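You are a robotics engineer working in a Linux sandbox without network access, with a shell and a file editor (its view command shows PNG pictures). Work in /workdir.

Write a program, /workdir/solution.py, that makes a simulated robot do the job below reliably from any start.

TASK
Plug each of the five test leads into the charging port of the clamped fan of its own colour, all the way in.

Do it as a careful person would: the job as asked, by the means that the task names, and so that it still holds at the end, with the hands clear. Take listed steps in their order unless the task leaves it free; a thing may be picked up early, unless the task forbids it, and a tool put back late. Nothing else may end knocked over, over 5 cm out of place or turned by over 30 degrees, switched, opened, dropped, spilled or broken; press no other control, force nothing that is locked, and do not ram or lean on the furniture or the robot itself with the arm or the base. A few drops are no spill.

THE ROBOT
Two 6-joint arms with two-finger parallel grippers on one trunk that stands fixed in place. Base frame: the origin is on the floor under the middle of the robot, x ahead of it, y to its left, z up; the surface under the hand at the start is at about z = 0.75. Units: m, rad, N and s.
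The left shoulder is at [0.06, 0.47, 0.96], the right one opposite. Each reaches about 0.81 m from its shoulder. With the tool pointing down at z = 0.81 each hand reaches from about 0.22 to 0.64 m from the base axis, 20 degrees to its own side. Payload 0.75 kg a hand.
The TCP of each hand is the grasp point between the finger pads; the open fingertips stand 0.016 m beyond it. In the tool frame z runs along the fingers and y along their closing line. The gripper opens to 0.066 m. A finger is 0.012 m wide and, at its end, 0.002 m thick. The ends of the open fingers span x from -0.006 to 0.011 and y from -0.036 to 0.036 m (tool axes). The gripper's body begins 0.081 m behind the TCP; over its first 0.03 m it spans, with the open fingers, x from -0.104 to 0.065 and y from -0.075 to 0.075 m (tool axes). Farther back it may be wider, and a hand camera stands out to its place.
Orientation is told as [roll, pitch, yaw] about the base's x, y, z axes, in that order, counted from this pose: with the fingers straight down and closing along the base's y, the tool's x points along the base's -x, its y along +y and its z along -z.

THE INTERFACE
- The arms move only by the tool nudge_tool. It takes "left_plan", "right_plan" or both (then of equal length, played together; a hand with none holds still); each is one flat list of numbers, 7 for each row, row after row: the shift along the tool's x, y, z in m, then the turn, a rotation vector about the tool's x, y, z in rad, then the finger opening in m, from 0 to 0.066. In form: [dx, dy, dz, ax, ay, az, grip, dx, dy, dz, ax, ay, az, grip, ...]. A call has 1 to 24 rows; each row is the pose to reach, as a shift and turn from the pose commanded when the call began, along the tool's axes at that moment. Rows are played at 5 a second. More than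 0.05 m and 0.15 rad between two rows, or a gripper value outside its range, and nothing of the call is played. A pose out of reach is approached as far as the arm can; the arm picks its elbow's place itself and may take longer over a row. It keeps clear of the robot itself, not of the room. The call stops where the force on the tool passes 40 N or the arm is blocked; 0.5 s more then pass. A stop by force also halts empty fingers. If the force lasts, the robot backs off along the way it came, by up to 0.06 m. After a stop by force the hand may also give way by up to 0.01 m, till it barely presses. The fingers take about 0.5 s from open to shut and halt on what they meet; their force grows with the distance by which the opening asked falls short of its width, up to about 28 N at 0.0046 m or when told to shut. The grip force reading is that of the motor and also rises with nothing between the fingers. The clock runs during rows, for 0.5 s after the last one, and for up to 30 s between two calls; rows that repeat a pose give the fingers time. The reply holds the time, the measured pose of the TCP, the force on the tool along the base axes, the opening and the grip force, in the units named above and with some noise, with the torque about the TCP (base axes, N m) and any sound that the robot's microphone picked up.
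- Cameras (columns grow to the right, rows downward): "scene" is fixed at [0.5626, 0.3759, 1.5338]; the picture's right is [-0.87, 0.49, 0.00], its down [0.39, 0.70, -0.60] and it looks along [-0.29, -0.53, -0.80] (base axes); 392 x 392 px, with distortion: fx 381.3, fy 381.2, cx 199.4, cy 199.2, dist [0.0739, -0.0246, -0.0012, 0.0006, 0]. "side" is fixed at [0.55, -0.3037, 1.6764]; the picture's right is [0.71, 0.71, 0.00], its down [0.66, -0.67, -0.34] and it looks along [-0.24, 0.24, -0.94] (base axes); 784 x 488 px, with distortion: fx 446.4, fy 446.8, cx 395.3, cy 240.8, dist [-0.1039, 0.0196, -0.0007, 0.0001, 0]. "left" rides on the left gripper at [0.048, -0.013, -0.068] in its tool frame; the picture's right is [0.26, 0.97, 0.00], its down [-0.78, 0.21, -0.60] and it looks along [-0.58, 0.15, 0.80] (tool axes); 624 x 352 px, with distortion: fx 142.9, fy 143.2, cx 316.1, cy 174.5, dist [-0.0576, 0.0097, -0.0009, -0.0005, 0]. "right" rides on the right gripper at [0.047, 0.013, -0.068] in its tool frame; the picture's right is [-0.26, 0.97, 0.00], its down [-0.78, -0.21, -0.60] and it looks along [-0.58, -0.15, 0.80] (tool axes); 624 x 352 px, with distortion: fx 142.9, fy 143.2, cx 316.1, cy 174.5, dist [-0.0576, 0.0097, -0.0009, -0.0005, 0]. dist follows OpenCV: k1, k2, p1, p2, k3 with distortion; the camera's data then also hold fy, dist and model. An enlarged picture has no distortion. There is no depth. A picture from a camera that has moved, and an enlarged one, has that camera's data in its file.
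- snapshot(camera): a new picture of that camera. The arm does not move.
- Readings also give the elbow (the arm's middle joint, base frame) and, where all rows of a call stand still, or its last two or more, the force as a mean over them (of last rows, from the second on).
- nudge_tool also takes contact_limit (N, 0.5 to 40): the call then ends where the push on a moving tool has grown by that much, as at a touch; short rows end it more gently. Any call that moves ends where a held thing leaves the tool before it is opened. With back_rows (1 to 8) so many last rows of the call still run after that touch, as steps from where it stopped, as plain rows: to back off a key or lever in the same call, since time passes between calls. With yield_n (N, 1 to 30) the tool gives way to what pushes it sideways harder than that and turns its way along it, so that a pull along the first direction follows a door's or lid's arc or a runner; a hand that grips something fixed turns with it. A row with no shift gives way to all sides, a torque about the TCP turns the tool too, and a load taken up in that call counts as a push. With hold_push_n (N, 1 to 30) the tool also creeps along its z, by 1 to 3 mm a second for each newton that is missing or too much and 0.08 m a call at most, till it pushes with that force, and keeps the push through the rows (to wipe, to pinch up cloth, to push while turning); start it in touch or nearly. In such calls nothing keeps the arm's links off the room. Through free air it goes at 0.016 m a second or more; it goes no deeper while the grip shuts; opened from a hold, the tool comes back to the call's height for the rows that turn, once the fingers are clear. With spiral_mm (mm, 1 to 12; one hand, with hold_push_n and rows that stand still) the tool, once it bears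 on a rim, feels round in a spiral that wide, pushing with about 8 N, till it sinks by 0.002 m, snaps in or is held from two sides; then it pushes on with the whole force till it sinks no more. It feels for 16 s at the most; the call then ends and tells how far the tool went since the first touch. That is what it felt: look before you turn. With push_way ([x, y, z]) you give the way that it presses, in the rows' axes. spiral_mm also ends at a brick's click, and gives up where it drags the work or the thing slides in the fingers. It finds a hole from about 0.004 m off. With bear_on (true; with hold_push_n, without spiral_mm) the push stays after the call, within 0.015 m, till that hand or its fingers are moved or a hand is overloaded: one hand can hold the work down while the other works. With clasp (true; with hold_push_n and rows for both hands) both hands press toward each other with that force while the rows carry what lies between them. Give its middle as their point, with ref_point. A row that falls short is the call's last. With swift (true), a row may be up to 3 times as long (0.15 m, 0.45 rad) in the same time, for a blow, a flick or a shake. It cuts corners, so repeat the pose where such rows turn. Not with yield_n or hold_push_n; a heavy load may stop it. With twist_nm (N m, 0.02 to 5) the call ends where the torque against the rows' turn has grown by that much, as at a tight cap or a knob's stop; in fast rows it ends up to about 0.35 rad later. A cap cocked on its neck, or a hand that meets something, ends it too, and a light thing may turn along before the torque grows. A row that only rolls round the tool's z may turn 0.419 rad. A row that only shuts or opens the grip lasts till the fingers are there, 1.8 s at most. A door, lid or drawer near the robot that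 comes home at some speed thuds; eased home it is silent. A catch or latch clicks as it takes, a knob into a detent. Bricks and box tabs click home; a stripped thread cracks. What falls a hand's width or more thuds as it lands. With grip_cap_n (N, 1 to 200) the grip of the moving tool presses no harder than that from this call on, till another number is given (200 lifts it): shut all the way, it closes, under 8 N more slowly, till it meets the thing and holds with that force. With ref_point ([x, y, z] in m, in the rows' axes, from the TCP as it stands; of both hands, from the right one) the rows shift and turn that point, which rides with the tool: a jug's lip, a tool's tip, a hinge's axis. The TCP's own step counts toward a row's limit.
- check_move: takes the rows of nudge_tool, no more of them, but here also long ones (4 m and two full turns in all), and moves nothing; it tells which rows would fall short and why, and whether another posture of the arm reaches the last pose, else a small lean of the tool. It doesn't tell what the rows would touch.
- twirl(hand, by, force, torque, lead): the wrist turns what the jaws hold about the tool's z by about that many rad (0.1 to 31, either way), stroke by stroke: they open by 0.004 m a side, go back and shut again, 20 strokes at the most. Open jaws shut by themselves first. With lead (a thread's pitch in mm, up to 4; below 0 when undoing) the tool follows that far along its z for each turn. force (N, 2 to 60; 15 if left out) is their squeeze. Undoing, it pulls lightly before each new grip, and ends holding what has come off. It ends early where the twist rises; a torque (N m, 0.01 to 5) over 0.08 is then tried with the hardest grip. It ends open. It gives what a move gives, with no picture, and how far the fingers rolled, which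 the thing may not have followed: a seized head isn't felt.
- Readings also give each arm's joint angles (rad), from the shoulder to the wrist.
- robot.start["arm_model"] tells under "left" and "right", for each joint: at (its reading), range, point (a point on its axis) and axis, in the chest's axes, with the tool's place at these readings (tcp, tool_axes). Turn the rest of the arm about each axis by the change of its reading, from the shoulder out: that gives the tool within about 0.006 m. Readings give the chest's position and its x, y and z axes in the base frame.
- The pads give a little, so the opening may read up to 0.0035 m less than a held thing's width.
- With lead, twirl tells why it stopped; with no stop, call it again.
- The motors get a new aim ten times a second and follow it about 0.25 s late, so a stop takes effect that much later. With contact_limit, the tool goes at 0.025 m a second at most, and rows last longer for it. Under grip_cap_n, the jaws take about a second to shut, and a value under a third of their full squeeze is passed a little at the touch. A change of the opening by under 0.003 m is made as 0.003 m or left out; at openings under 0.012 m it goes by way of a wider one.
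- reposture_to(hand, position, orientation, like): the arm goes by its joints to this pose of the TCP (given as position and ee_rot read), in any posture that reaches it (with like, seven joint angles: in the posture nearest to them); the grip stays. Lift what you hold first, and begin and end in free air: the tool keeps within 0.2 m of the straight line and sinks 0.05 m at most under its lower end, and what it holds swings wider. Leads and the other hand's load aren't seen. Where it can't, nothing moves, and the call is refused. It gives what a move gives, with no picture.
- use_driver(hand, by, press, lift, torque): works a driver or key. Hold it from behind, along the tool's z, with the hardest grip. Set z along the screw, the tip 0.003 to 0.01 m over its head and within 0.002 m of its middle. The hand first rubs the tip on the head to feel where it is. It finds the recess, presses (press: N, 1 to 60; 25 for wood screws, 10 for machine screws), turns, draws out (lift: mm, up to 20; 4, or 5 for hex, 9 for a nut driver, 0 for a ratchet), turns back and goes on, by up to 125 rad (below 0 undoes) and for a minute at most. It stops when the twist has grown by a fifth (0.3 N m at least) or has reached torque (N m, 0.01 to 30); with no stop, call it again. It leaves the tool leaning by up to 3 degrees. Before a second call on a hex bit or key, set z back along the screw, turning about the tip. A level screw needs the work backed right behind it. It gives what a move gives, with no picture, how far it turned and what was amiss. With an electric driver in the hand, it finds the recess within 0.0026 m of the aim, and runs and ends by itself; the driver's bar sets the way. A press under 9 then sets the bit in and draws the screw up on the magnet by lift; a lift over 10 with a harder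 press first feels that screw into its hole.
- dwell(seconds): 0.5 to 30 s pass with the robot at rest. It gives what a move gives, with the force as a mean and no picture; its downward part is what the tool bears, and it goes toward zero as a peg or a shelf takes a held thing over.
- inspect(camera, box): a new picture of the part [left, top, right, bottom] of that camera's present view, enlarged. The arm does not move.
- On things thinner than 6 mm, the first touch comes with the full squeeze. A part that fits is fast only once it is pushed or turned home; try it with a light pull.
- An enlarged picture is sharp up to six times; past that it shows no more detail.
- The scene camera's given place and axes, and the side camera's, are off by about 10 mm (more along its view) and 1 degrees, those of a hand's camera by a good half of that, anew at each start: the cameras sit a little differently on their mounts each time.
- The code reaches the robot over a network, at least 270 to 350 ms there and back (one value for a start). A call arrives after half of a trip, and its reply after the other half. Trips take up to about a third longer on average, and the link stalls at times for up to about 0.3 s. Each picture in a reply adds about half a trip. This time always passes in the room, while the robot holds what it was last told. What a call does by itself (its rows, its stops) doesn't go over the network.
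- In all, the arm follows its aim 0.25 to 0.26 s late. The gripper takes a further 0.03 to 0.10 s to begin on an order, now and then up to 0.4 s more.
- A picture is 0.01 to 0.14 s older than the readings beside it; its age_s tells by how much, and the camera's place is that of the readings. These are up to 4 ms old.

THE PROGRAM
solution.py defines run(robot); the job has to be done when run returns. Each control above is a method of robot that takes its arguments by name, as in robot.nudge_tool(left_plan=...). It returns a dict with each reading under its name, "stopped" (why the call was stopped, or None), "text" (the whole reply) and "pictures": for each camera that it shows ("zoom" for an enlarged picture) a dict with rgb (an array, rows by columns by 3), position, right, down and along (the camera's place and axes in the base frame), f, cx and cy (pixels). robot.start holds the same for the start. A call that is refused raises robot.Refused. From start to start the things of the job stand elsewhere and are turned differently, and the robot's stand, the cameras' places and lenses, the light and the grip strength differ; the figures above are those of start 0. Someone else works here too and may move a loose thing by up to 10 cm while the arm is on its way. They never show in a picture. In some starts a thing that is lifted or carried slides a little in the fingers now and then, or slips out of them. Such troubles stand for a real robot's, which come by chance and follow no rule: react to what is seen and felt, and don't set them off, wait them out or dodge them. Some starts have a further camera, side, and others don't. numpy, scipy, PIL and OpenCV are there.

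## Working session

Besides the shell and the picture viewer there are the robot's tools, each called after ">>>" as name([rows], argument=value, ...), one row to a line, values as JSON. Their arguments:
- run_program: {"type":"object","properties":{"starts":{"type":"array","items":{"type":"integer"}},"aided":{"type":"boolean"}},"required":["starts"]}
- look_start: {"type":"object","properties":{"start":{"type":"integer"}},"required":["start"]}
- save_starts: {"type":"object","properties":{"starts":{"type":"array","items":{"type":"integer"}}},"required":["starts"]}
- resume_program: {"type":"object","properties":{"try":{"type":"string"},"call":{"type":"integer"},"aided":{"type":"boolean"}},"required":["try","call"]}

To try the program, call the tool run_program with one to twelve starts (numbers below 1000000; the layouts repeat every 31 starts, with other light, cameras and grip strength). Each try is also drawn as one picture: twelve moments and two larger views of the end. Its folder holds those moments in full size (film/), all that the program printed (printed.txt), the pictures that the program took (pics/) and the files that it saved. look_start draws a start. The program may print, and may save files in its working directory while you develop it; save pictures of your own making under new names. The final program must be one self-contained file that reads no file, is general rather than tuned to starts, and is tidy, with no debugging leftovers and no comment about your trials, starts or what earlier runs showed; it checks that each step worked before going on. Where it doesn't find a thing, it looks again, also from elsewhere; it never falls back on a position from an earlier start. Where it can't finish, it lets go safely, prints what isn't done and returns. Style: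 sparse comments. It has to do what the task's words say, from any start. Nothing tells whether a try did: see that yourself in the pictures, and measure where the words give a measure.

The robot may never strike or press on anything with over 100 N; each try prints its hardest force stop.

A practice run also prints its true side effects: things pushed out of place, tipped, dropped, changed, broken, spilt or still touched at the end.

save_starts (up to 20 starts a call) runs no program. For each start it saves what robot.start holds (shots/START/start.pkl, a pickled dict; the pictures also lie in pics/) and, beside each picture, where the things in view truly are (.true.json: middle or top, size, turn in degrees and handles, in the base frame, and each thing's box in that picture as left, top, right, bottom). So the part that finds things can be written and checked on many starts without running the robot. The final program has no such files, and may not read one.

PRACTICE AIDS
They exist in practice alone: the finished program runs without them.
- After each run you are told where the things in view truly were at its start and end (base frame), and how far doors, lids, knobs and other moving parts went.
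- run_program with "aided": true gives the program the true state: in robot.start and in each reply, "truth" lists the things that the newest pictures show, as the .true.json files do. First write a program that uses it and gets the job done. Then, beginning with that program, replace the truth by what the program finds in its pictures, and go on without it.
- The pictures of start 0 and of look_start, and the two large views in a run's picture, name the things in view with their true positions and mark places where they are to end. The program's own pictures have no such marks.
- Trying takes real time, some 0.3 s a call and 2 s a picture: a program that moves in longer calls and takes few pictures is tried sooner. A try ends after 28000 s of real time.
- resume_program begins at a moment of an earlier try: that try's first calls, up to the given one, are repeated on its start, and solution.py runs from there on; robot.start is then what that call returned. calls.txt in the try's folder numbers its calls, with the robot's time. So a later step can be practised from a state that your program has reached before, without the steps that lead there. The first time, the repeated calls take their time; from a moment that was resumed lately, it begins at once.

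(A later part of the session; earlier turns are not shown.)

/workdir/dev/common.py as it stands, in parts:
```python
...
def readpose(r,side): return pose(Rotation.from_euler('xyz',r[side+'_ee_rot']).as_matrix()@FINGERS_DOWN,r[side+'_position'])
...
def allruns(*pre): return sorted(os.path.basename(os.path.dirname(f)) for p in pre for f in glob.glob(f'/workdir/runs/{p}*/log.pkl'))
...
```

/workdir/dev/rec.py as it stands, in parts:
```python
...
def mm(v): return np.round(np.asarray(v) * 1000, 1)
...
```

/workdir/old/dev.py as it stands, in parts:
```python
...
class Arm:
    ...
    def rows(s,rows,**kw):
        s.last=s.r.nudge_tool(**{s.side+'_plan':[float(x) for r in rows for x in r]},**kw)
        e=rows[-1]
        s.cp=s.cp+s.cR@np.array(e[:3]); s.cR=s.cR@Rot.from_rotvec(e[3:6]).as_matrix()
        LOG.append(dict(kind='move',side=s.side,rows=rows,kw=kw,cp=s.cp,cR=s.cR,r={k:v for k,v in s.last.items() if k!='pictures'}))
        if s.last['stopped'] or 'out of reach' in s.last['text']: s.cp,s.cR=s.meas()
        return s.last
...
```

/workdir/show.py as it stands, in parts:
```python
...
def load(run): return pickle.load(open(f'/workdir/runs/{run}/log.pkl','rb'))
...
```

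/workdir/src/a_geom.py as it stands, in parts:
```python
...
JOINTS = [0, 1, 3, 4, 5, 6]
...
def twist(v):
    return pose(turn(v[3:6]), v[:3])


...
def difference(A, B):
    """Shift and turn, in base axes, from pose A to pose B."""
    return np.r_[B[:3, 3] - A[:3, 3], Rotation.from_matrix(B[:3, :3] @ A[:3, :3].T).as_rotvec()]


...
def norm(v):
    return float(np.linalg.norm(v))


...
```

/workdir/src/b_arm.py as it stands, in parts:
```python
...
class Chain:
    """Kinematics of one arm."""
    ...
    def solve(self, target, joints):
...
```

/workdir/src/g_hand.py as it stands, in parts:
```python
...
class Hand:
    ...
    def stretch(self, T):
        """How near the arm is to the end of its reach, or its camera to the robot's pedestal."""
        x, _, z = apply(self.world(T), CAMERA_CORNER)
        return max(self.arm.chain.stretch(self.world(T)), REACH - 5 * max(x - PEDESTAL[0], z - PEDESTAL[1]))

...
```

View /workdir/v/a.png

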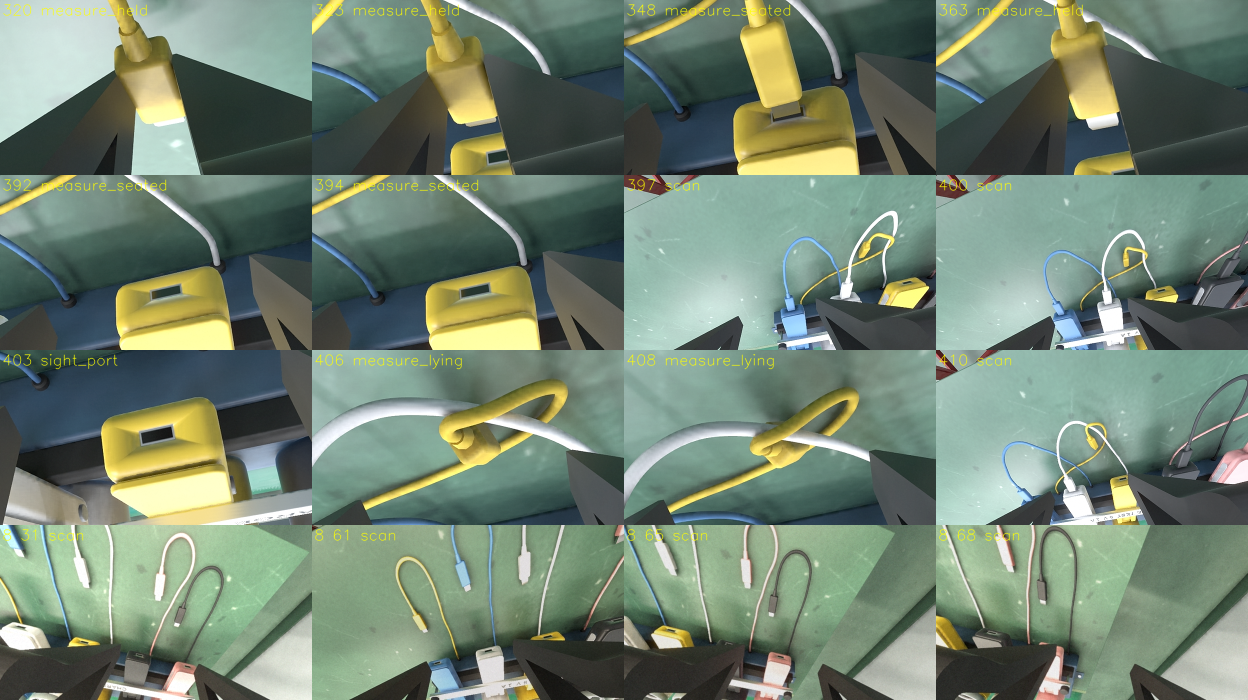

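```bash
cd /workdir && cat > dev/t_push.py <<'P'
import re,sys,glob,numpy as np
def traces(pre):
  for d in sorted(g for p in pre for g in glob.glob(f'/workdir/runs/{p}_*')):
    T=[];who=''
    for l in open(d+'/full.txt'):
        n,t=l.rstrip().split('] ',1); w=t.split(); v=[float(x) for x in re.findall(r'-?\d+\.?\d*',t)]
        if w[0]=='TAKE': who=w[1][:3]+' '+w[2][0]
        if w[0]=='held': T=[]
        elif re.match(r'\d+\.\d$',w[0]): T.append(v[:4]+[int(n[1:])])
        elif w[0]=='push': yield d[-10:].lstrip('/'),who,w[1]=='True','snap' in t,np.array(T)
if __name__=='__main__':
  for run,who,ok,snap,T in traces(sys.argv[1:]):
    k=np.argmax(T[:,0]>0) if T[:,0].max()>0 else len(T)
    s=' '.join(f'{T[T[:,0]==p][-1,1]:.1f}' for p in np.unique(T[:,0]))
    j=np.argmax(T[:,1]>-1.0); lat=lambda r:f'({r[2]:.1f},{r[3]:.1f})'
    ten=T[T[:,0]<=7.5][-1]
    print(run[1:3]+run[-1],who,'S' if snap else 'o' if ok else 'F',len(T),lat(T[j]),lat(T[k-1]),lat(ten),'|',s)
P
python3 -m dev.t_push 020 023
```

```text
201 blu r S 18 (0.8,-0.1) (1.4,-0.1) (0.1,-0.0) | 1.1 1.3 1.7 2.5 4.0 4.9 8.1
201 whi r S 18 (-0.4,0.1) (-0.0,0.1) (0.6,-0.1) | -0.5 1.3 1.6 1.8 2.4 4.3 7.6
201 bla l S 18 (-0.2,-0.4) (0.7,-0.7) (1.3,-0.8) | 0.3 1.8 2.4 3.0 4.4 5.1 8.6
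201 pin l S 21 (-0.2,0.1) (-0.4,0.1) (0.0,0.1) | -0.2 0.2 1.4 1.9 4.0 4.3 6.4
201 yel r S 19 (-0.3,-0.0) (-0.4,-0.2) (-0.3,-0.3) | -0.1 0.9 2.2 3.3 3.7 4.1 8.3
203 blu r S 17 (0.4,-0.3) (1.6,-0.5) (1.1,-0.6) | 1.3 1.9 2.2 2.2 4.1 4.5 6.7
203 whi r S 17 (1.1,0.8) (1.0,0.3) (0.6,-0.3) | -0.6 1.6 2.0 2.3 3.6 4.1 4.8 7.7
203 yel r S 16 (0.1,-0.2) (0.1,-0.2) (0.9,-0.2) | -0.3 1.6 2.1 2.5 3.4 4.2 5.0 8.3
203 bla l S 17 (0.6,0.0) (-0.8,-0.3) (-0.8,-0.3) | 0.3 1.0 1.2 1.7 3.5 3.8 4.3 7.7
205 blu r S 20 (-0.2,-0.1) (-0.2,-0.1) (0.1,-0.7) | -0.3 1.7 1.9 2.6 3.4 3.8 7.0
205 whi r F 16 (-0.0,0.2) (-0.0,0.2) (1.1,-0.4) | -0.3 0.5 0.8 1.1 1.3
205 whi r S 15 (0.4,4.9) (0.6,0.5) (0.2,-0.0) | -0.5 0.3 1.2 1.9 2.2 3.5 7.3
205 bla l S 18 (0.3,-0.4) (0.2,-0.8) (0.1,-1.1) | 0.4 1.3 2.2 2.8 2.9 3.7 4.1 4.5 4.8 8.2
205 pin l S 17 (-1.6,-0.2) (-1.5,-0.2) (0.0,-0.5) | -0.1 0.4 2.2 2.2 2.5 3.2 4.1 7.6
205 yel r F 21 (-1.6,-1.0) (4.4,1.8) (-0.7,-0.9) | -0.7 -0.6 -0.6 1.1 1.1
205 yel r S 22 (1.5,-0.5) (1.4,-0.1) (1.1,-0.8) | -1.0 -0.5 -0.2 0.1 2.3 2.7 6.2
207 blu r F 14 (0.7,-0.4) (1.8,0.1) (1.6,-0.2) | 0.8 0.9 0.9 1.1 1.2
207 blu r S 18 (0.7,0.0) (0.9,-0.3) (0.4,-0.2) | 0.2 0.9 1.8 2.1 3.6 7.6
207 whi r F 14 (0.7,0.4) (0.8,0.4) (0.9,0.3) | -0.6 0.5 0.6 0.9 0.9
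207 whi r S 15 (0.9,0.4) (0.9,0.4) (0.8,0.4) | -0.5 0.4 0.6 1.4 3.0 4.0 7.2
207 bla l S 16 (-0.1,-0.3) (0.1,-0.5) (-0.2,-0.4) | 0.5 1.1 2.8 3.0 3.5 5.1 8.8
207 pin l S 20 (-1.0,-0.3) (-1.4,-0.5) (-0.7,-0.2) | 1.3 1.5 2.1 2.4 3.1 4.8 8.4
207 yel r S 18 (0.3,0.4) (0.5,0.0) (0.2,0.0) | 0.2 1.1 2.1 2.3 3.1 5.2 8.5
231 blu r S 22 (-0.7,0.2) (0.2,0.1) (0.0,-0.1) | -0.5 0.2 1.9 2.5 3.2 4.0 6.5
231 whi r F 15 (0.8,0.7) (0.7,0.1) (-2.1,-1.6) | -0.8 0.9 1.0 1.2 1.2
231 whi r F 18 (1.9,1.8) (-1.6,-0.7) (-3.1,-1.4) | -0.5 0.8 0.9 1.1 1.2
231 whi r S 22 (1.4,2.2) (0.5,0.3) (0.0,0.2) | -0.5 1.0 1.7 2.2 3.4 4.1 7.3
231 bla l S 19 (-2.3,-0.1) (-1.2,-0.2) (1.4,-0.6) | 1.7 1.6 2.7 3.2 4.1 6.0 8.9
231 pin l S 21 (0.2,-0.0) (0.2,-0.0) (-0.2,-0.0) | 1.5 2.1 2.5 2.9 3.9 4.6 8.1
231 yel r S 16 (0.0,-0.7) (0.5,-0.2) (0.2,-0.2) | -0.4 1.1 1.4 1.5 2.4 4.0 7.9
232 blu r S 19 (0.7,-0.4) (0.1,-0.4) (-0.6,-0.8) | -0.4 1.8 2.8 3.2 4.0 8.2
232 whi r F 21 (-2.1,-1.0) (2.1,-0.3) (1.6,-0.4) | 1.0 1.1 1.2 1.3 1.4
232 whi r S 23 (2.8,5.0) (0.1,-0.4) (-0.3,-0.4) | -0.4 0.0 0.9 2.2 3.7 4.1 4.5 7.8
232 bla l S 25 (0.7,0.1) (-0.4,-0.7) (1.5,-0.6) | 0.8 1.3 2.2 2.2 2.2 2.6 3.4 8.7
232 pin l S 16 (-0.2,0.1) (-0.7,-0.0) (-1.0,0.1) | 0.4 1.0 1.1 1.3 3.3 6.8
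232 yel r S 24 (1.7,-0.2) (-0.3,-0.3) (0.9,-0.6) | 0.6 1.0 1.4 2.0 2.4 4.0 4.2 7.7
233 blu r S 20 (-0.4,-0.5) (-0.4,-0.3) (0.8,-0.3) | 0.2 0.9 1.7 2.0 2.7 3.9 4.5 4.9 8.3
233 whi r F 18 (-0.3,0.1) (0.7,-0.0) (1.0,-0.2) | 0.7 1.2 1.3 1.6 1.7
233 whi r S 23 (1.1,2.9) (0.7,0.1) (0.3,0.2) | -0.6 1.8 3.0 3.1 4.5 7.8
233 bla l F 23 (-0.2,-0.0) (-1.2,-1.4) (0.9,-1.1) | 1.4 1.7 2.2 2.4 2.5 2.7 2.7 3.4 5.6 5.8
233 bla l F 18 (-0.1,1.1) (-0.4,2.2) (-0.6,2.0) | 1.1 1.1 1.3 1.4 1.4
233 bla l S 23 (0.7,0.3) (0.4,-0.3) (-1.1,-0.4) | -0.5 0.3 1.7 1.8 2.4 3.3 4.2 4.6 7.8
233 pin l S 19 (0.4,-0.3) (-0.5,-0.4) (-0.3,-0.1) | 0.1 0.5 1.8 2.5 3.4 4.1 4.5 8.0
233 yel r F 19 (1.6,0.1) (-4.2,-3.9) (-2.1,1.7) | 0.2 0.5 0.8 0.9 1.1
233 yel r F 17 (2.0,2.9) (0.7,0.6) (1.2,0.3) | 0.1 0.7 1.2 1.4 1.6
233 yel r S 19 (1.4,4.4) (0.4,0.6) (0.3,0.9) | -0.4 1.1 1.0 3.8 4.2 4.6 7.7
234 blu r S 18 (-0.5,-0.2) (0.1,-0.4) (0.3,-0.5) | 0.7 2.8 3.5 3.6 4.6 6.1 9.1
234 whi r S 20 (0.5,-0.2) (1.4,-0.5) (0.1,-0.5) | 1.3 1.5 2.2 2.7 3.3 4.0 8.3
234 bla l S 18 (0.2,0.4) (0.3,-0.1) (0.2,-0.2) | 0.1 1.9 2.6 3.5 4.0 8.4
234 pin l S 26 (-0.9,0.6) (-1.8,0.2) (-1.7,0.2) | 0.5 0.5 0.6 0.6 2.5 2.8 2.9 3.0 6.7
234 yel r o 19 (0.2,-0.2) (1.8,-1.1) (-2.3,-0.6) | 1.6 1.4 2.3 2.5 2.6 2.5 2.7 2.9 8.6
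234 yel r o 22 (-0.1,-0.3) (1.3,1.7) (1.0,-1.4) | 2.1 3.3 3.6 3.7 5.7 6.3 6.6 18.2
236 blu r F 19 (1.6,-0.5) (1.5,-0.3) (0.8,-0.3) | -0.2 0.3 0.8 1.2 1.8
236 blu r S 19 (2.5,3.7) (-0.3,-0.5) (-0.4,-0.2) | -0.8 -0.6 1.1 2.0 2.6 4.2 7.5
236 whi l S 23 (-0.9,0.1) (2.5,-0.7) (-0.3,0.5) | 0.6 0.9 1.6 2.5 3.3 3.6 7.6
236 bla l S 24 (-2.3,0.6) (-1.2,-0.1) (0.3,-0.5) | 1.1 1.5 2.2 2.5 3.0 3.2 3.5 3.8 4.5 8.5
236 pin l S 20 (0.0,-1.1) (0.0,-0.5) (0.2,-0.6) | 0.6 0.7 1.3 1.9 2.4 3.8 7.7
236 yel r F 20 (0.9,-0.2) (-3.3,-3.2) (-1.2,0.8) | 0.8 0.8 0.9 1.0 1.3
236 yel r S 20 (2.3,4.7) (0.2,-0.3) (-0.8,-0.2) | 0.1 0.5 1.2 2.1 2.8 4.5 7.6
238 blu r S 18 (1.2,0.6) (-0.5,-0.4) (-0.0,-0.2) | 0.1 1.6 2.4 3.3 3.6 4.5 7.6
238 whi r S 24 (-1.0,-0.5) (0.4,-0.6) (0.4,-0.3) | 0.3 0.7 1.6 2.1 3.6 4.5 7.7
238 yel r F 19 (2.2,0.7) (0.0,-0.6) (0.7,-0.2) | 0.5 1.8 2.6 2.9 3.4 5.0 5.2 5.1 6.2
238 pin l S 19 (-0.6,0.3) (-0.6,0.3) (-0.8,0.2) | -0.8 0.6 0.7 1.4 2.2 6.5
238 bla l S 25 (-0.1,-0.4) (-1.0,-0.2) (-0.7,-0.4) | 0.8 1.1 1.2 1.5 3.3 3.7 7.3
```

```bash
cd /workdir && cat > dev/t_block.py <<'P'
from dev.common import *
for run in allruns(*sys.argv[1:]):
    L=load(run); C={s:Chain(L[0]['r'],s) for s in ('left','right')}; aim={s:readpose(L[0]['r'],s) for s in C}; top={}
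    for i,e in enumerate(L):
        if e['name']!='nudge_tool': continue
        s=next(iter(e['kw']))[:-5]; rows=np.array(e['kw'][s+'_plan']).reshape(-1,7); r=e['r']; new=aim[s]@twist(rows[-1,:6]); rd=readpose(r,s)
        q=C[s].solve(rd,np.array(r[s+'_joint angles'])[JOINTS]); d=difference(rd,new); dq=C[s].solve(new,q)-q
        if r['stopped'] or ('snap' in r['text'] and norm(d[:3])>.052): print(run,i,s[0],len(rows),'STOP' if r['stopped'] else 'snap',mm(norm(d[:3])),mm(d[:3]),round(norm(d[3:]),3),dq.round(3),round(C[s].stretch(new),3),'prev',mm(norm(difference(rd,aim[s])[:3])))
        aim[s]=rd if r['stopped'] or 'out of reach' in r['text'] else new
P
python3 -m dev.t_block 020 023
```

```text
020_start1 254 l 5 snap 53.9 [48.9 18.3 13.3] 0.088 [-0.086 -0.008 -0.021 -0.045 -0.015  0.005] 0.82 prev 44.4
020_start1 333 r 2 STOP 10.6 [ 4.1 -2.5 -9.4] 0.008 [-0.02   0.034 -0.006 -0.026 -0.027  0.016] 0.476 prev 10.6
020_start1 365 r 4 snap 52.9 [ 48.5 -14.5  15.6] 0.085 [-0.087 -0.007 -0.032 -0.042 -0.014 -0.002] 0.786 prev 44.5
020_start3 179 r 4 snap 53.4 [ 41.4 -30.2  14.8] 0.088 [-0.089 -0.013 -0.019 -0.041 -0.02   0.001] 0.782 prev 45.6
020_start3 282 r 5 snap 68.1 [ 52.7 -40.5  15. ] 0.109 [-0.105 -0.017 -0.009 -0.046 -0.016  0.008] 0.879 prev 57.9
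020_start3 429 l 5 snap 72.5 [57.4 41.7 14.7] 0.11 [-0.109 -0.012 -0.014 -0.052 -0.014  0.006] 0.891 prev 62.0
020_start5 199 r 5 snap 61.3 [ 48.9 -35.9   9.1] 0.091 [-0.093 -0.008 -0.005 -0.042 -0.023  0.002] 0.9 prev 51.1
020_start5 338 l 4 snap 65.6 [49.9 34.8 24.5] 0.115 [-0.101 -0.025 -0.03  -0.057 -0.016  0.009] 0.792 prev 57.8
020_start5 458 r 2 snap 85.2 [ 66.6 -51.   14.5] 0.122 [-0.121 -0.02   0.009 -0.048 -0.005  0.005] 0.961 prev 83.3
020_start5 459 r 6 STOP 98.3 [ 77.3 -58.6  16.1] 0.142 [-0.139 -0.014 -0.005 -0.057 -0.001  0.003] 0.962 prev 85.0
020_start7 79 r 2 STOP 10.4 [  0.5   0.8 -10.4] 0.015 [-0.007  0.029 -0.008  0.005 -0.024  0.001] 0.612 prev 10.4
020_start7 253 l 5 snap 52.6 [46.9 21.8  9.6] 0.079 [-0.087 -0.005 -0.016 -0.047 -0.008  0.001] 0.809 prev 43.4
020_start7 345 r 4 snap 52.0 [ 47.7 -18.7   8.7] 0.081 [-0.088  0.003 -0.028 -0.045 -0.011  0.001] 0.793 prev 43.2
023_start1 287 l 5 snap 55.2 [50.3 19.1 12.2] 0.085 [-0.09  -0.005 -0.022 -0.046 -0.014  0.001] 0.822 prev 46.1
023_start2 196 r 4 snap 55.5 [ 47.  -26.1  13.8] 0.086 [-0.091 -0.01  -0.019 -0.057 -0.014  0.004] 0.78 prev 47.3
023_start2 272 l 2 snap 55.9 [47.7 24.9 15.2] 0.085 [-0.094 -0.011 -0.024 -0.04  -0.016 -0.007] 0.793 prev 54.6
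023_start2 362 r 5 snap 76.9 [ 64.  -38.8  17.5] 0.116 [-0.114 -0.023 -0.002 -0.059 -0.021  0.004] 0.901 prev 66.2
023_start2 363 r 5 STOP 88.7 [ 73.9 -45.2  19.2] 0.135 [-0.132 -0.021 -0.01  -0.065 -0.02   0.005] 0.903 prev 77.3
023_start3 282 l 5 STOP 94.2 [76.7 51.6 18.2] 0.144 [-0.139 -0.01  -0.022 -0.074 -0.039  0.004] 0.903 prev 84.4
023_start3 331 l 5 snap 78.7 [62.  43.1 22.3] 0.119 [-0.117 -0.015 -0.03  -0.055  0.007  0.002] 0.868 prev 68.7
023_start3 375 l 4 snap 53.0 [42.5 28.7 13.4] 0.082 [-0.087 -0.003 -0.03  -0.047 -0.001  0.002] 0.779 prev 45.3
023_start3 464 r 5 snap 53.3 [ 42.4 -29.9  12.3] 0.08 [-0.082 -0.017  0.002 -0.045 -0.03   0.003] 0.856 prev 43.7
023_start4 170 r 2 snap 52.2 [ 42.  -28.3  12.7] 0.077 [-0.083 -0.007 -0.023 -0.038 -0.009 -0.006] 0.824 prev 50.8
023_start4 297 l 4 snap 53.6 [38.4 35.8 10.4] 0.091 [-0.1   -0.005 -0.019 -0.039  0.003  0.006] 0.7 prev 47.6
023_start6 197 l 5 snap 70.0 [59.4 34.9 12.5] 0.105 [-0.101 -0.018  0.005 -0.052 -0.028  0.002] 0.939 prev 58.2
023_start6 273 l 4 snap 57.2 [46.6 29.4 15.3] 0.096 [-0.102 -0.01  -0.029 -0.051 -0.005  0.006] 0.714 prev 50.1
023_start6 386 r 6 snap 71.2 [ 60.2 -37.5   7. ] 0.1 [-0.106 -0.003 -0.003 -0.044 -0.007  0.   ] 0.931 prev 59.1
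023_start8 287 r 5 STOP 88.9 [ 72.2 -49.9  14.7] 0.133 [-0.135 -0.018 -0.002 -0.067 -0.019  0.004] 0.901 prev 78.2
023_start8 395 l 4 snap 53.5 [44.6 27.1 12.1] 0.085 [-0.091 -0.012 -0.011 -0.045 -0.016  0.007] 0.788 prev 45.3
```

```bash
cd /workdir && python3 - <<'P'
from dev.t_push import *
for run,who,ok,snap,T in traces(['023']):
    key=run[-1]+who[:3]
    if key in ('1whi','3yel','6yel','2whi','3bla'):
        print(key,who[-1],'S' if snap else 'F',int(T[0,4]),' '.join(f"{'*'*int(r[0]>0)}{r[1]:.1f},{r[2]:.1f},{r[3]:.1f}" for r in T if r[0]<8))
P
```

```text
1whi r F 153 -15.9,-0.3,-1.6 -13.6,-1.3,-1.1 -11.4,-2.9,-0.6 -8.5,-0.6,2.4 -4.5,1.7,5.1 -3.5,2.2,2.9 -1.8,2.3,2.3 -0.8,0.8,0.7 -0.7,0.9,0.3 -0.8,0.7,0.1 *0.7,-4.1,-1.4 *0.9,-4.2,-1.4 *1.0,-2.7,-1.7 *1.2,-2.1,-1.6
1whi r F 172 -14.1,-0.3,-1.6 -11.7,-0.6,-1.0 -9.3,0.2,0.6 -5.9,0.3,1.8 -3.8,0.6,2.5 -2.7,1.4,1.9 -1.9,1.9,1.6 -0.6,1.9,1.8 0.2,1.8,0.7 -0.2,1.2,-0.0 -0.2,1.2,-0.0 -0.2,1.1,-0.0 -0.5,-1.6,-0.7 *0.8,-3.3,-0.9 *0.8,-3.4,-1.0 *0.9,-3.0,-1.4 *1.1,-3.1,-1.4
1whi r S 194 -15.1,-1.8,-3.9 -12.2,-2.5,-1.4 -10.6,-0.8,0.8 -6.0,1.2,2.8 -4.1,1.1,3.2 -2.8,2.2,3.7 -1.7,2.9,4.1 -0.6,1.4,2.2 -0.4,-0.1,2.2 -1.8,-2.4,0.4 -1.2,-1.7,0.7 -1.0,-0.7,0.5 -0.9,-0.3,0.4 -0.5,0.5,0.3 *0.5,0.3,0.5 *1.0,0.2,0.4 *1.7,0.3,0.1 *2.2,0.0,0.2
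2whi r F 149 -18.9,-2.4,-4.2 -17.0,-2.0,-2.2 -12.9,0.2,1.1 -10.9,1.2,3.3 -6.8,0.9,4.8 -4.0,2.1,5.8 -2.5,4.0,5.1 -2.5,1.8,0.6 -1.6,0.0,-0.5 -1.4,-3.0,-2.6 -0.7,-2.1,-1.0 -0.1,-1.0,-0.3 0.0,-0.9,-0.3 0.2,-0.5,0.1 0.1,1.5,-0.4 0.9,2.0,-0.1 1.0,2.1,-0.3 *1.1,2.0,-0.2 *1.2,2.0,-0.4 *1.3,1.6,-0.4
2whi r S 174 -17.9,-1.2,-4.7 -15.8,-0.5,-3.0 -12.4,0.1,-0.5 -9.4,0.3,1.4 -5.6,2.0,4.8 -2.9,2.8,5.3 -0.8,2.8,5.0 -1.4,2.0,2.9 -0.7,-0.8,1.5 -0.8,-1.5,-0.2 -1.0,-2.6,-2.9 0.3,-1.3,-0.2 0.3,-1.2,-0.1 -0.4,0.1,-0.4 *0.0,-0.0,-0.3 *0.9,0.2,-0.2 *2.0,-0.3,-0.3 *2.2,-0.3,-0.4
3bla l F 260 -14.9,-0.9,0.4 -14.7,-1.8,0.0 -12.5,-1.2,0.4 -9.0,-1.8,0.7 -5.8,0.6,-0.4 -4.0,-0.2,-0.3 -2.2,-0.2,-0.1 -0.3,-0.2,-0.0 -0.1,-0.5,-0.7 0.1,-0.6,-0.7 0.2,-0.7,-0.7 1.3,-1.9,-1.5 1.4,-1.2,-1.4 *1.7,-0.2,-1.3 *2.2,0.1,-1.3 *2.4,0.9,-1.1
3bla l F 287 -12.1,2.1,-4.6 -9.1,0.2,-1.3 -5.8,-0.7,0.8 -4.0,0.2,-0.9 -4.0,0.0,-0.1 -3.6,-0.7,-0.2 -2.2,-0.6,-0.1 -2.3,-0.7,-0.0 -0.9,-0.1,1.1 -0.6,-0.4,1.3 -0.6,-0.5,1.5 0.7,-0.2,2.0 1.1,-0.2,2.2 1.1,-0.4,2.2 *1.1,-0.8,2.1 *1.3,-0.5,2.1 *1.4,-0.6,2.0
3bla l S 309 -17.4,2.4,-4.2 -13.6,0.4,1.8 -10.6,-2.6,4.6 -7.0,-2.4,5.6 -3.1,-1.0,5.9 -3.0,-1.0,3.1 -2.5,0.6,0.4 -2.3,0.6,0.4 -2.2,0.7,0.4 -0.8,0.7,0.3 -0.3,1.0,-0.3 -0.3,1.0,-0.1 -0.2,0.7,0.0 -0.5,0.4,-0.3 *0.3,-0.5,-0.3 *1.4,-1.2,-0.3 *1.7,-1.2,-0.2 *1.8,-1.1,-0.4
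3yel r F 402 -13.8,0.2,1.2 -10.2,0.4,0.0 -7.4,0.4,0.2 -5.2,0.3,-0.4 -2.7,-0.3,0.7 -1.5,0.9,0.2 -1.1,0.6,0.2 -1.1,0.4,-0.1 -0.1,1.6,0.1 0.4,1.8,0.0 0.5,2.0,-0.9 0.5,0.3,-3.2 0.3,-0.4,-3.5 0.4,-2.4,-3.8 0.2,-4.2,-3.9 *0.5,-3.7,-2.0 *0.8,-2.1,1.8 *0.9,-2.1,1.7
3yel r F 425 -13.8,-0.6,-6.3 -10.1,-0.3,-2.5 -7.4,-0.3,-1.1 -4.7,-0.1,1.3 -2.8,0.7,2.2 -1.8,1.8,2.6 -0.9,2.0,2.9 0.4,1.1,1.7 0.2,-1.5,1.5 0.1,-1.7,1.6 0.5,-0.5,3.3 0.5,-0.4,3.3 0.1,0.7,0.6 *0.7,1.0,0.6 *1.2,1.2,0.4 *1.4,1.2,0.3
3yel r S 446 -12.9,0.7,-4.1 -11.1,-0.7,-2.0 -9.3,-0.1,-0.5 -6.1,-0.6,0.5 -3.6,-0.3,2.8 -2.4,0.2,3.6 -0.7,1.4,4.4 0.6,2.7,4.7 0.1,2.2,2.9 -0.4,0.4,0.6 *0.7,-2.4,0.5 *1.1,-2.3,1.6 *1.0,-1.6,2.3 *2.3,-0.4,1.4 *3.5,0.1,1.0 *3.8,0.3,0.9
6yel r F 343 -16.1,0.4,0.4 -14.2,0.7,0.5 -11.1,-0.6,-0.4 -7.9,3.1,0.7 -5.1,0.7,0.0 -3.2,-1.4,-0.2 -3.1,-0.8,-0.5 -2.7,-0.6,0.0 -0.6,0.9,-0.2 -0.6,0.9,-0.1 -0.5,0.9,-0.2 -0.4,1.0,-0.2 -0.6,1.0,-2.4 -0.1,-0.6,-4.1 0.4,-2.2,-4.3 0.8,-3.3,-3.2 *0.8,-2.2,-1.0 *0.9,-2.0,0.3 *1.0,-1.2,0.8
6yel r S 367 -16.7,-1.6,-8.4 -14.3,-1.1,-3.8 -11.0,0.1,-0.2 -8.7,1.1,2.2 -5.5,0.2,2.6 -2.8,0.5,3.1 -2.7,0.7,3.4 -1.8,1.1,4.0 -1.3,1.4,4.4 0.3,2.3,4.7 0.8,1.3,3.5 0.8,1.5,2.6 0.1,0.2,-0.3 *0.5,-1.3,-0.2 *1.2,-1.2,-0.2 *2.1,-0.8,-0.2
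```

```bash
cd /workdir && ls && wc -l src/* && cat src/a_geom.py src/b_arm.py
```

```text
__pycache__
brief.sh
build.sh
dev
embed.py
mont.py
old
pics
runs
shots
show.py
solution.py
src
start0
v
  194 src/a_geom.py
  203 src/b_arm.py
   42 src/c_port.py
   75 src/d_survey.py
  150 src/e_plug.py
  136 src/f_find.py
  338 src/g_hand.py
  265 src/h_job.py
 1403 total
"""Plugs five coloured test leads into the charging ports of the clamped fans of the same colour."""
import contextlib
import copy
import itertools
import re

import cv2
import numpy as np
from scipy.optimize import linear_sum_assignment
from scipy.spatial.transform import Rotation

X, Y, Z = np.eye(3)
FINGERS_DOWN = np.diag([-1.0, 1.0, -1.0])
JOINTS = [0, 1, 3, 4, 5, 6]
STIFFNESS = np.array([75, 230, 170, 50, 120, 10.0])
OPEN, RELEASE = 0.066, 0.028
REACH = 0.975
FINGERTIP = np.array([0.0025, 0, 0.016])
CAMERA_CORNER, PEDESTAL = (0.065, 0, -0.081), (0.182, 0.838)
TABLE, CLEAR_HEIGHT = 0.75, 0.88
PITCH = -0.35

# Sizes of the equipment.
PORT_HALF, PORT_RIM = np.array([0.0048, 0.00185]), 0.00073
PORT_HEIGHT, PORT_PITCH = 0.0665, 0.08
HANDLE = np.array([0.1, 0.042, 0.032])
TIP, TIP_CHAMFER = np.array([0.0065, 0.0083, 0.0026]), np.array([0.00186, 0.00084, 0.00084])
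BODY, BODY_ROUND = np.array([0.024, 0.0125, 0.0085]), 0.002
RELIEF = 0.007
PLUG_MIDDLE = -(TIP[0] + BODY[0] / 2) * X
LYING = BODY[2] / 2 - PORT_HEIGHT
GROMMET, CORD = np.array([0.05, 0.02, -0.0585]), 0.225
SPOT_X = -0.056

# Lowest and highest redness, blueness and brightness of each colour.
COLOURS = {"pink": [(0.11, -0.17, -0.7), (1.5, 0.17, 3)],
           "yellow": [(-0.07, -4, -0.6), (0.7, -0.28, 3)],
           "blue": [(-1.5, 0.11, -0.45), (-0.07, 1.5, 3)],
           "white": [(-0.1, -0.1, 0.2), (0.1, 0.1, 3)],
           "black": [(-0.11, -0.06, -1.8), (0.1, 0.16, 0.0)]}


# ---------------------------------------------------------------- geometry

def turn(vector):
    return cv2.Rodrigues(np.asarray(vector, float))[0]


def pose(rotation=np.eye(3), position=(0, 0, 0)):
    T = np.eye(4)
    T[:3, :3], T[:3, 3] = rotation, position
    return T


def twist(v):
    return pose(turn(v[3:6]), v[:3])


def inverse(T):
    return pose(T[:3, :3].T, -T[:3, :3].T @ T[:3, 3])


def apply(T, points):
    return np.asarray(points, float) @ T[:3, :3].T + T[:3, 3]


def difference(A, B):
    """Shift and turn, in base axes, from pose A to pose B."""
    return np.r_[B[:3, 3] - A[:3, 3], Rotation.from_matrix(B[:3, :3] @ A[:3, :3].T).as_rotvec()]


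def moved(T, step):
    return pose(turn(step[3:6]) @ T[:3, :3] if len(step) > 3 else T[:3, :3], T[:3, 3] + step[:3])


def heading(T):
    return np.arctan2(T[1, 0], T[0, 0])


def norm(v):
    return float(np.linalg.norm(v))


def attitude(pitch, yaw=0.0):
    return turn(yaw * Z) @ turn(pitch * Y) @ FINGERS_DOWN


def grid(*axes):
    return np.array(list(itertools.product(*axes)))


def span(reach, step):
    return np.arange(-round(reach / step), round(reach / step) + 1) * step


def fit(residuals, x, mean, sigma, rounds=5, soft=2.0):
    """Robust Gauss-Newton fit with a Gaussian prior. Returns the estimate and its covariance."""
    x, sigma = np.array(x, float), np.asarray(sigma, float)
    for _ in range(rounds):
        r = residuals(x)
        J = np.array([residuals(x + 1e-3 * step) - r for step in np.diag(sigma)]).T * 1e3
        weights = 1 / (1 + (r / soft) ** 2)
        information = J.T @ (weights[:, None] * J) + np.eye(len(x))
        x -= sigma * np.linalg.solve(information, J.T @ (weights * r) + (x - mean) / sigma)
    return x, np.linalg.inv(information) * np.outer(sigma, sigma)


class View:
    """A picture, its lens, and the camera's pose as the motors read it."""

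    def __init__(self, picture):
        self.rgb = np.asarray(picture["rgb"], np.float32)
        self.f = np.array([picture["f"], picture.get("fy", picture["f"])], float)
        self.c = np.array([picture["cx"], picture["cy"]], float)
        self.dist = picture.get("dist")
        axes = np.array([picture["right"], picture["down"], picture["along"]], float).T
        self.read = pose(Rotation.from_matrix(axes).as_matrix(), picture["position"])
        self.size = np.array(self.rgb.shape[1::-1])

    def project(self, points):
        """Pixels of points given in the camera's frame."""
        xy = points[..., :2] / np.maximum(points[..., 2:], 1e-4)
        if self.dist is not None:
            k1, k2, p1, p2 = self.dist[:4]
            x, y = xy[..., 0], xy[..., 1]
            r2 = np.minimum(x * x + y * y, 9.0)
            k = 1 + k1 * r2 + k2 * r2 * r2
            xy = np.stack([x * k + 2 * p1 * x * y + p2 * (r2 + 2 * x * x),
                           y * k + p1 * (r2 + 2 * y * y) + 2 * p2 * x * y], -1)
        return xy * self.f + self.c

    def at(self, joints, width):
        """This lens with the arm in another posture."""
        view = copy.copy(self)
        view.joints, view.width = joints, width
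        return view

    def holds(self, uv, margin=0):
        return np.all((uv >= margin) & (uv <= self.size - 1 - margin), -1)

    def sample(self, uv, image=None):
        uv = np.asarray(uv, np.float32)
        return cv2.remap(self.rgb if image is None else image, uv[..., 0], uv[..., 1], cv2.INTER_LINEAR,
                         borderMode=cv2.BORDER_REPLICATE)


def hull(uv):
    return cv2.convexHull(uv.astype(np.float32), returnPoints=False).ravel()


def depth_in(polygon, uv):
    """How far each pixel lies inside a convex polygon; negative outside."""
    edges = np.roll(polygon, -1, 0) - polygon
    normals = np.stack([-edges[:, 1], edges[:, 0]], 1) / (np.linalg.norm(edges, axis=1)[:, None] + 1e-9)
    normals *= np.sign(((polygon.mean(0) - polygon) * normals).sum(1))[:, None]
    return (uv @ normals.T - (polygon * normals).sum(1)).min(-1)


def outline(view, corners, spacing):
    """Points along the silhouette of a convex solid: mixing weights of its corners, and outward normals."""
    uv = view.project(corners)
    ring = hull(uv)
    ends = np.roll(ring, -1)
    lengths = np.linalg.norm(uv[ends] - uv[ring], axis=1)
    stations = np.r_[0, np.cumsum(lengths)]
    along = np.arange(spacing / 2, stations[-1], spacing)
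    edge = np.searchsorted(stations, along) - 1
    share = (along - stations[edge]) / lengths[edge]
    a, b = ring[edge], ends[edge]
    share = share / corners[b, 2] / (share / corners[b, 2] + (1 - share) / corners[a, 2])
    weights = np.zeros((len(along), len(corners)))
    weights[np.arange(len(along)), a] = 1 - share
    weights[np.arange(len(along)), b] = share
    tangents = (uv[b] - uv[a]) / lengths[edge, None]
    normals = np.stack([tangents[:, 1], -tangents[:, 0]], 1)
    normals *= np.sign(((uv[a] - uv[ring].mean(0)) * normals).sum(1))[:, None]
    return weights, normals


def profiles(view, image, uv, normals, reach, width=2):
    """Image values along each normal at half-pixel steps, averaged a little along the edge."""
    offsets = np.arange(-reach, reach + 0.01, 0.5)
    line = uv[:, None] + offsets[:, None] * normals[:, None]
    tangents = normals[:, None, ::-1] * [1, -1]
    return offsets, np.mean([view.sample(line + t * tangents, image) for t in range(-width, width + 1)], 0)


def peaks(offsets, strength):
    """Sub-sample place and height of the highest value in each row."""
    rows = np.arange(len(strength))
    best = np.clip(strength.argmax(1), 1, len(offsets) - 2)
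    left, mid, right = (strength[rows, best + k] for k in (-1, 0, 1))
    shift = np.clip(0.5 * (left - right) / np.minimum(left - 2 * mid + right, -1e-9), -1, 1)
    return offsets[best] + shift * (offsets[1] - offsets[0]), mid


# ---------------------------------------------------------------- arms

class Chain:
    """Kinematics of one arm."""

    def __init__(self, start, side):
        model = start["arm_model"][side]
        chest = np.array(start["chest position"], float)
        self.rest = np.array(model["at"])[JOINTS]
        self.points = np.array(model["point"])[JOINTS] + chest
        self.axes = np.array([axis / norm(axis) for axis in np.array(model["axis"])[JOINTS]])
        self.home = pose(Rotation.from_matrix(np.transpose(model["tool_axes"])).as_matrix(), model["tcp"] + chest)

    def stretch(self, tool):
        """The wrist's distance from the shoulder at this pose, as a share of the arm's full length."""
        shoulder, elbow, wrist = self.points[[1, 2, 4]]
        return norm(apply(tool @ inverse(self.home), wrist) - shoulder) / (norm(elbow - shoulder) + norm(wrist - elbow))

    def links(self, joints):
        frames = [np.eye(4)]
        for axis, point, angle in zip(self.axes, self.points, joints - self.rest):
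            R = turn(axis * angle)
            frames.append(frames[-1] @ pose(R, point - R @ point))
        return frames

    def tool(self, joints):
        return self.links(joints)[-1] @ self.home

    def jacobian(self, joints, point=(0, 0, 0)):
        """Motion of a point of the tool, and the tool's turn, for each joint."""
        frames = self.links(joints)
        axes = np.array([T[:3, :3] @ axis for T, axis in zip(frames, self.axes)])
        pivots = np.array([apply(T, p) for T, p in zip(frames, self.points)])
        return np.vstack([np.cross(axes, apply(frames[-1] @ self.home, point) - pivots).T, axes.T])

    def solve(self, target, joints):
        joints = np.array(joints, float)
        for _ in range(40):
            error = difference(self.tool(joints), target)
            if np.abs(error).max() < 1e-6:
                break
            J = self.jacobian(joints)
            step = np.linalg.solve(J.T @ J + 1e-7 * np.eye(6), J.T @ error)
            joints += step * min(1, 0.3 / np.abs(step).max())
        return joints


class Arm:
    """An arm and its camera. `read` and `aim` are as the motors have them; all other poses are calibrated."""

    def __init__(self, robot, side):
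        self.robot, self.side = robot, side
        self.sign = 1 if side == "left" else -1
        self.chain = Chain(robot.start, side)
        self.offsets = np.zeros(6)
        self.take(robot.start)
        self.aim, self.grip = self.read, OPEN
        self.sounds = ""
        self.lens = View(robot.start["pictures"][side])
        self.mount = inverse(self.read) @ self.lens.read
        self.mounts_read = [self.mount]

    def take(self, reply):
        side = self.side
        self.read = pose(Rotation.from_euler("xyz", reply[side + "_ee_rot"]).as_matrix() @ FINGERS_DOWN,
                         reply[side + "_position"])
        self.joints = self.chain.solve(self.read, np.array(reply[side + "_joint angles"])[JOINTS])
        self.width = reply[side + "_width"]
        self.force = np.array(reply[side + "_wrist_force"], float)

    @property
    def tool(self):
        return self.chain.tool(self.joints + self.offsets)

    def camera(self, view=None):
        return self.chain.tool((self.joints if view is None else view.joints) + self.offsets) @ self.mount

    def joints_for(self, target):
        return self.chain.solve(target, self.joints + self.offsets) - self.offsets

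    def rows(self, aims):
        steps = [difference(np.eye(4), inverse(self.aim) @ T) for T in aims]
        return {self.side + "_plan": [float(x) for step in steps for x in (*step, self.grip)]}

    def play(self, aims):
        """Commands the poses in turn, passing over any that are out of reach. False if the arm was stopped."""
        while aims:
            lead = self.path(aims[:1], 0.04)[:-1]
            part = (lead + aims)[:24]
            reply = self.robot.nudge_tool(**self.rows(part))
            self.take(reply)
            self.sounds += "".join(line for line in reply["text"].splitlines() if line.startswith("heard"))
            short = re.search(r"out of reach.*?row (\d+)", reply["text"])
            self.aim = self.read if short or reply["stopped"] else part[-1]
            if reply["stopped"]:
                return False
            aims = aims[max(1, (int(short[1]) if short else 24) - len(lead)):]
        return True

    def path(self, aims, pace):
        poses, last = [], self.aim
        for aim in aims:
            step = difference(last, aim)
            count = int(max(norm(step[:3]) / pace, norm(step[3:]) / min(0.12, 8 * pace))) + 1
            poses += [moved(last, step * k / count) for k in range(1, count + 1)]
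            last = aim
        return poses

    def go(self, *targets, pace=0.035, rest=0):
        poses = self.path([self.chain.tool(self.joints_for(T)) for T in targets], pace)
        return self.play(poses + poses[-1:] * rest)

    def steer(self, target, point, way, advance, push=0.0):
        """One short step along `way` that keeps a point of the tool on its line to the target.

        `push` adds that many newtons along the way, without bending the soft joints off the line."""
        error = difference(self.tool @ pose(position=point), target @ pose(position=point))
        across = error[:3] - way * (error[:3] @ way)
        J = self.chain.jacobian(self.joints + self.offsets, point)
        wanted = np.r_[0.7 * across + advance * way, 0.3 * error[3:]]
        step = np.linalg.solve(J.T @ J + 1e-5 * np.eye(6), J.T @ wanted) + J[:3].T @ way * push / STIFFNESS
        poses = self.path([self.chain.tool(self.chain.solve(self.aim, self.joints) + step)], 0.003)
        return self.play(poses + poses[-1:])

    def relax(self):
        self.play(self.path([self.read], 0.008))

        self.grip = opening
        if not self.play([self.aim] * 2):
            self.play([self.aim] * 2)

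    def look(self, at=None, zoom=6.0):
        """A picture; enlarged around the point `at` if one is given."""
        if at is None:
            reply = self.robot.snapshot(camera=self.side)
        else:
            half = self.lens.size / zoom / 2
            middle = np.clip(self.lens.project(apply(inverse(self.camera()), at)), half, self.lens.size - half)
            corner = np.round(middle - half)
            box = np.r_[corner, np.minimum(corner + np.round(2 * half), self.lens.size)]
            reply = self.robot.inspect(camera=self.side, box=[int(edge) for edge in box])
        view = View(next(iter(reply["pictures"].values())))
        self.mounts_read.append(inverse(self.read) @ view.read)
        mount = np.median(self.mounts_read, 0)
        mount[:3, :3] = Rotation.from_matrix(mount[:3, :3]).as_matrix()
        view.joints = self.chain.solve(view.read @ inverse(mount), self.joints)
        view.width = self.width
        return view


# ---------------------------------------------------------------- fingers

def finger(width, sign, length=0.03):
    """Corners of the end of a finger, in the tool's frame."""
    tip = np.array([[0.005, 0, 0], [-0.005, 0, 0], [0.005, 0.0016, 0], [-0.005, 0.0016, 0]])
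    taper = np.array([[0.194, 0.096, -1], [-0.351, 0.096, -1], [0.194, 0.45, -1], [-0.351, 0.45, -1]])
    return (np.vstack([tip, tip + length * taper]) + FINGERTIP + [0, width / 2, 0]) * [1, sign, 1]


def finger_edges(view, mount, spacing):
    """Points of the fingertips' silhouettes in the tool's frame, and their normals in the picture."""
    points, normals = [], []
    for sign in (-1, 1):
        corners = finger(view.width, sign)
        weights, outward = outline(view, apply(inverse(mount), corners), spacing)
        near_tip = (weights @ corners)[:, 2] > FINGERTIP[2] - 0.022
        points.append((weights @ corners)[near_tip])
        normals.append(outward[near_tip])
    return np.vstack(points), np.vstack(normals)


def fit_mount(views, nominal):
    """The camera's true place on the hand, from the fingers' outlines, and the share of them that fits."""
    images = [np.sqrt(view.rgb[..., 1]) for view in views]
    shifts = grid(span(0.01, 0.001), span(0.01, 0.001), span(0.021, 0.003))
    scores = np.zeros(len(shifts))
    for view, image in zip(views, images):
        points, normals = finger_edges(view, nominal, 10)
        uv = view.project(apply(inverse(nominal), points) - shifts[:, None])
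        blurred = cv2.GaussianBlur(image, (0, 0), 2.5)
        step = view.sample(uv + 5 * normals, blurred) - view.sample(uv - 5 * normals, blurred)
        scores += (np.maximum(np.clip(step, 0, 1.5), np.clip(-step, 0, 1.0)) * view.holds(uv, 5)).sum(1)
    x = np.r_[shifts[scores.argmax()], 0, 0, 0]
    for reach in (10, 5, 3):
        edges = []
        for view, image in zip(views, images):
            points, normals = finger_edges(view, nominal @ twist(x), 4)
            uv = view.project(apply(inverse(nominal @ twist(x)), points))
            offsets, values = profiles(view, cv2.GaussianBlur(image, (0, 0), 0.8), uv, normals, reach)
            slope = np.gradient(values, axis=1)
            found = uv + peaks(offsets, np.maximum(slope, -0.6 * slope))[0][:, None] * normals
            seen = view.holds(uv, reach)
            edges.append((view, points[seen], normals[seen], found[seen]))

        def residuals(x):
            T = inverse(nominal @ twist(x))
            return np.concatenate([((v.project(apply(T, p)) - uv) * n).sum(1) for v, p, n, uv in edges])

        x, _ = fit(residuals, x, 0, [0.004, 0.004, 0.008, 0.007, 0.007, 0.007], soft=reach / 4)
    return nominal @ twist(x), np.mean(np.abs(residuals(x)) < 1)
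```

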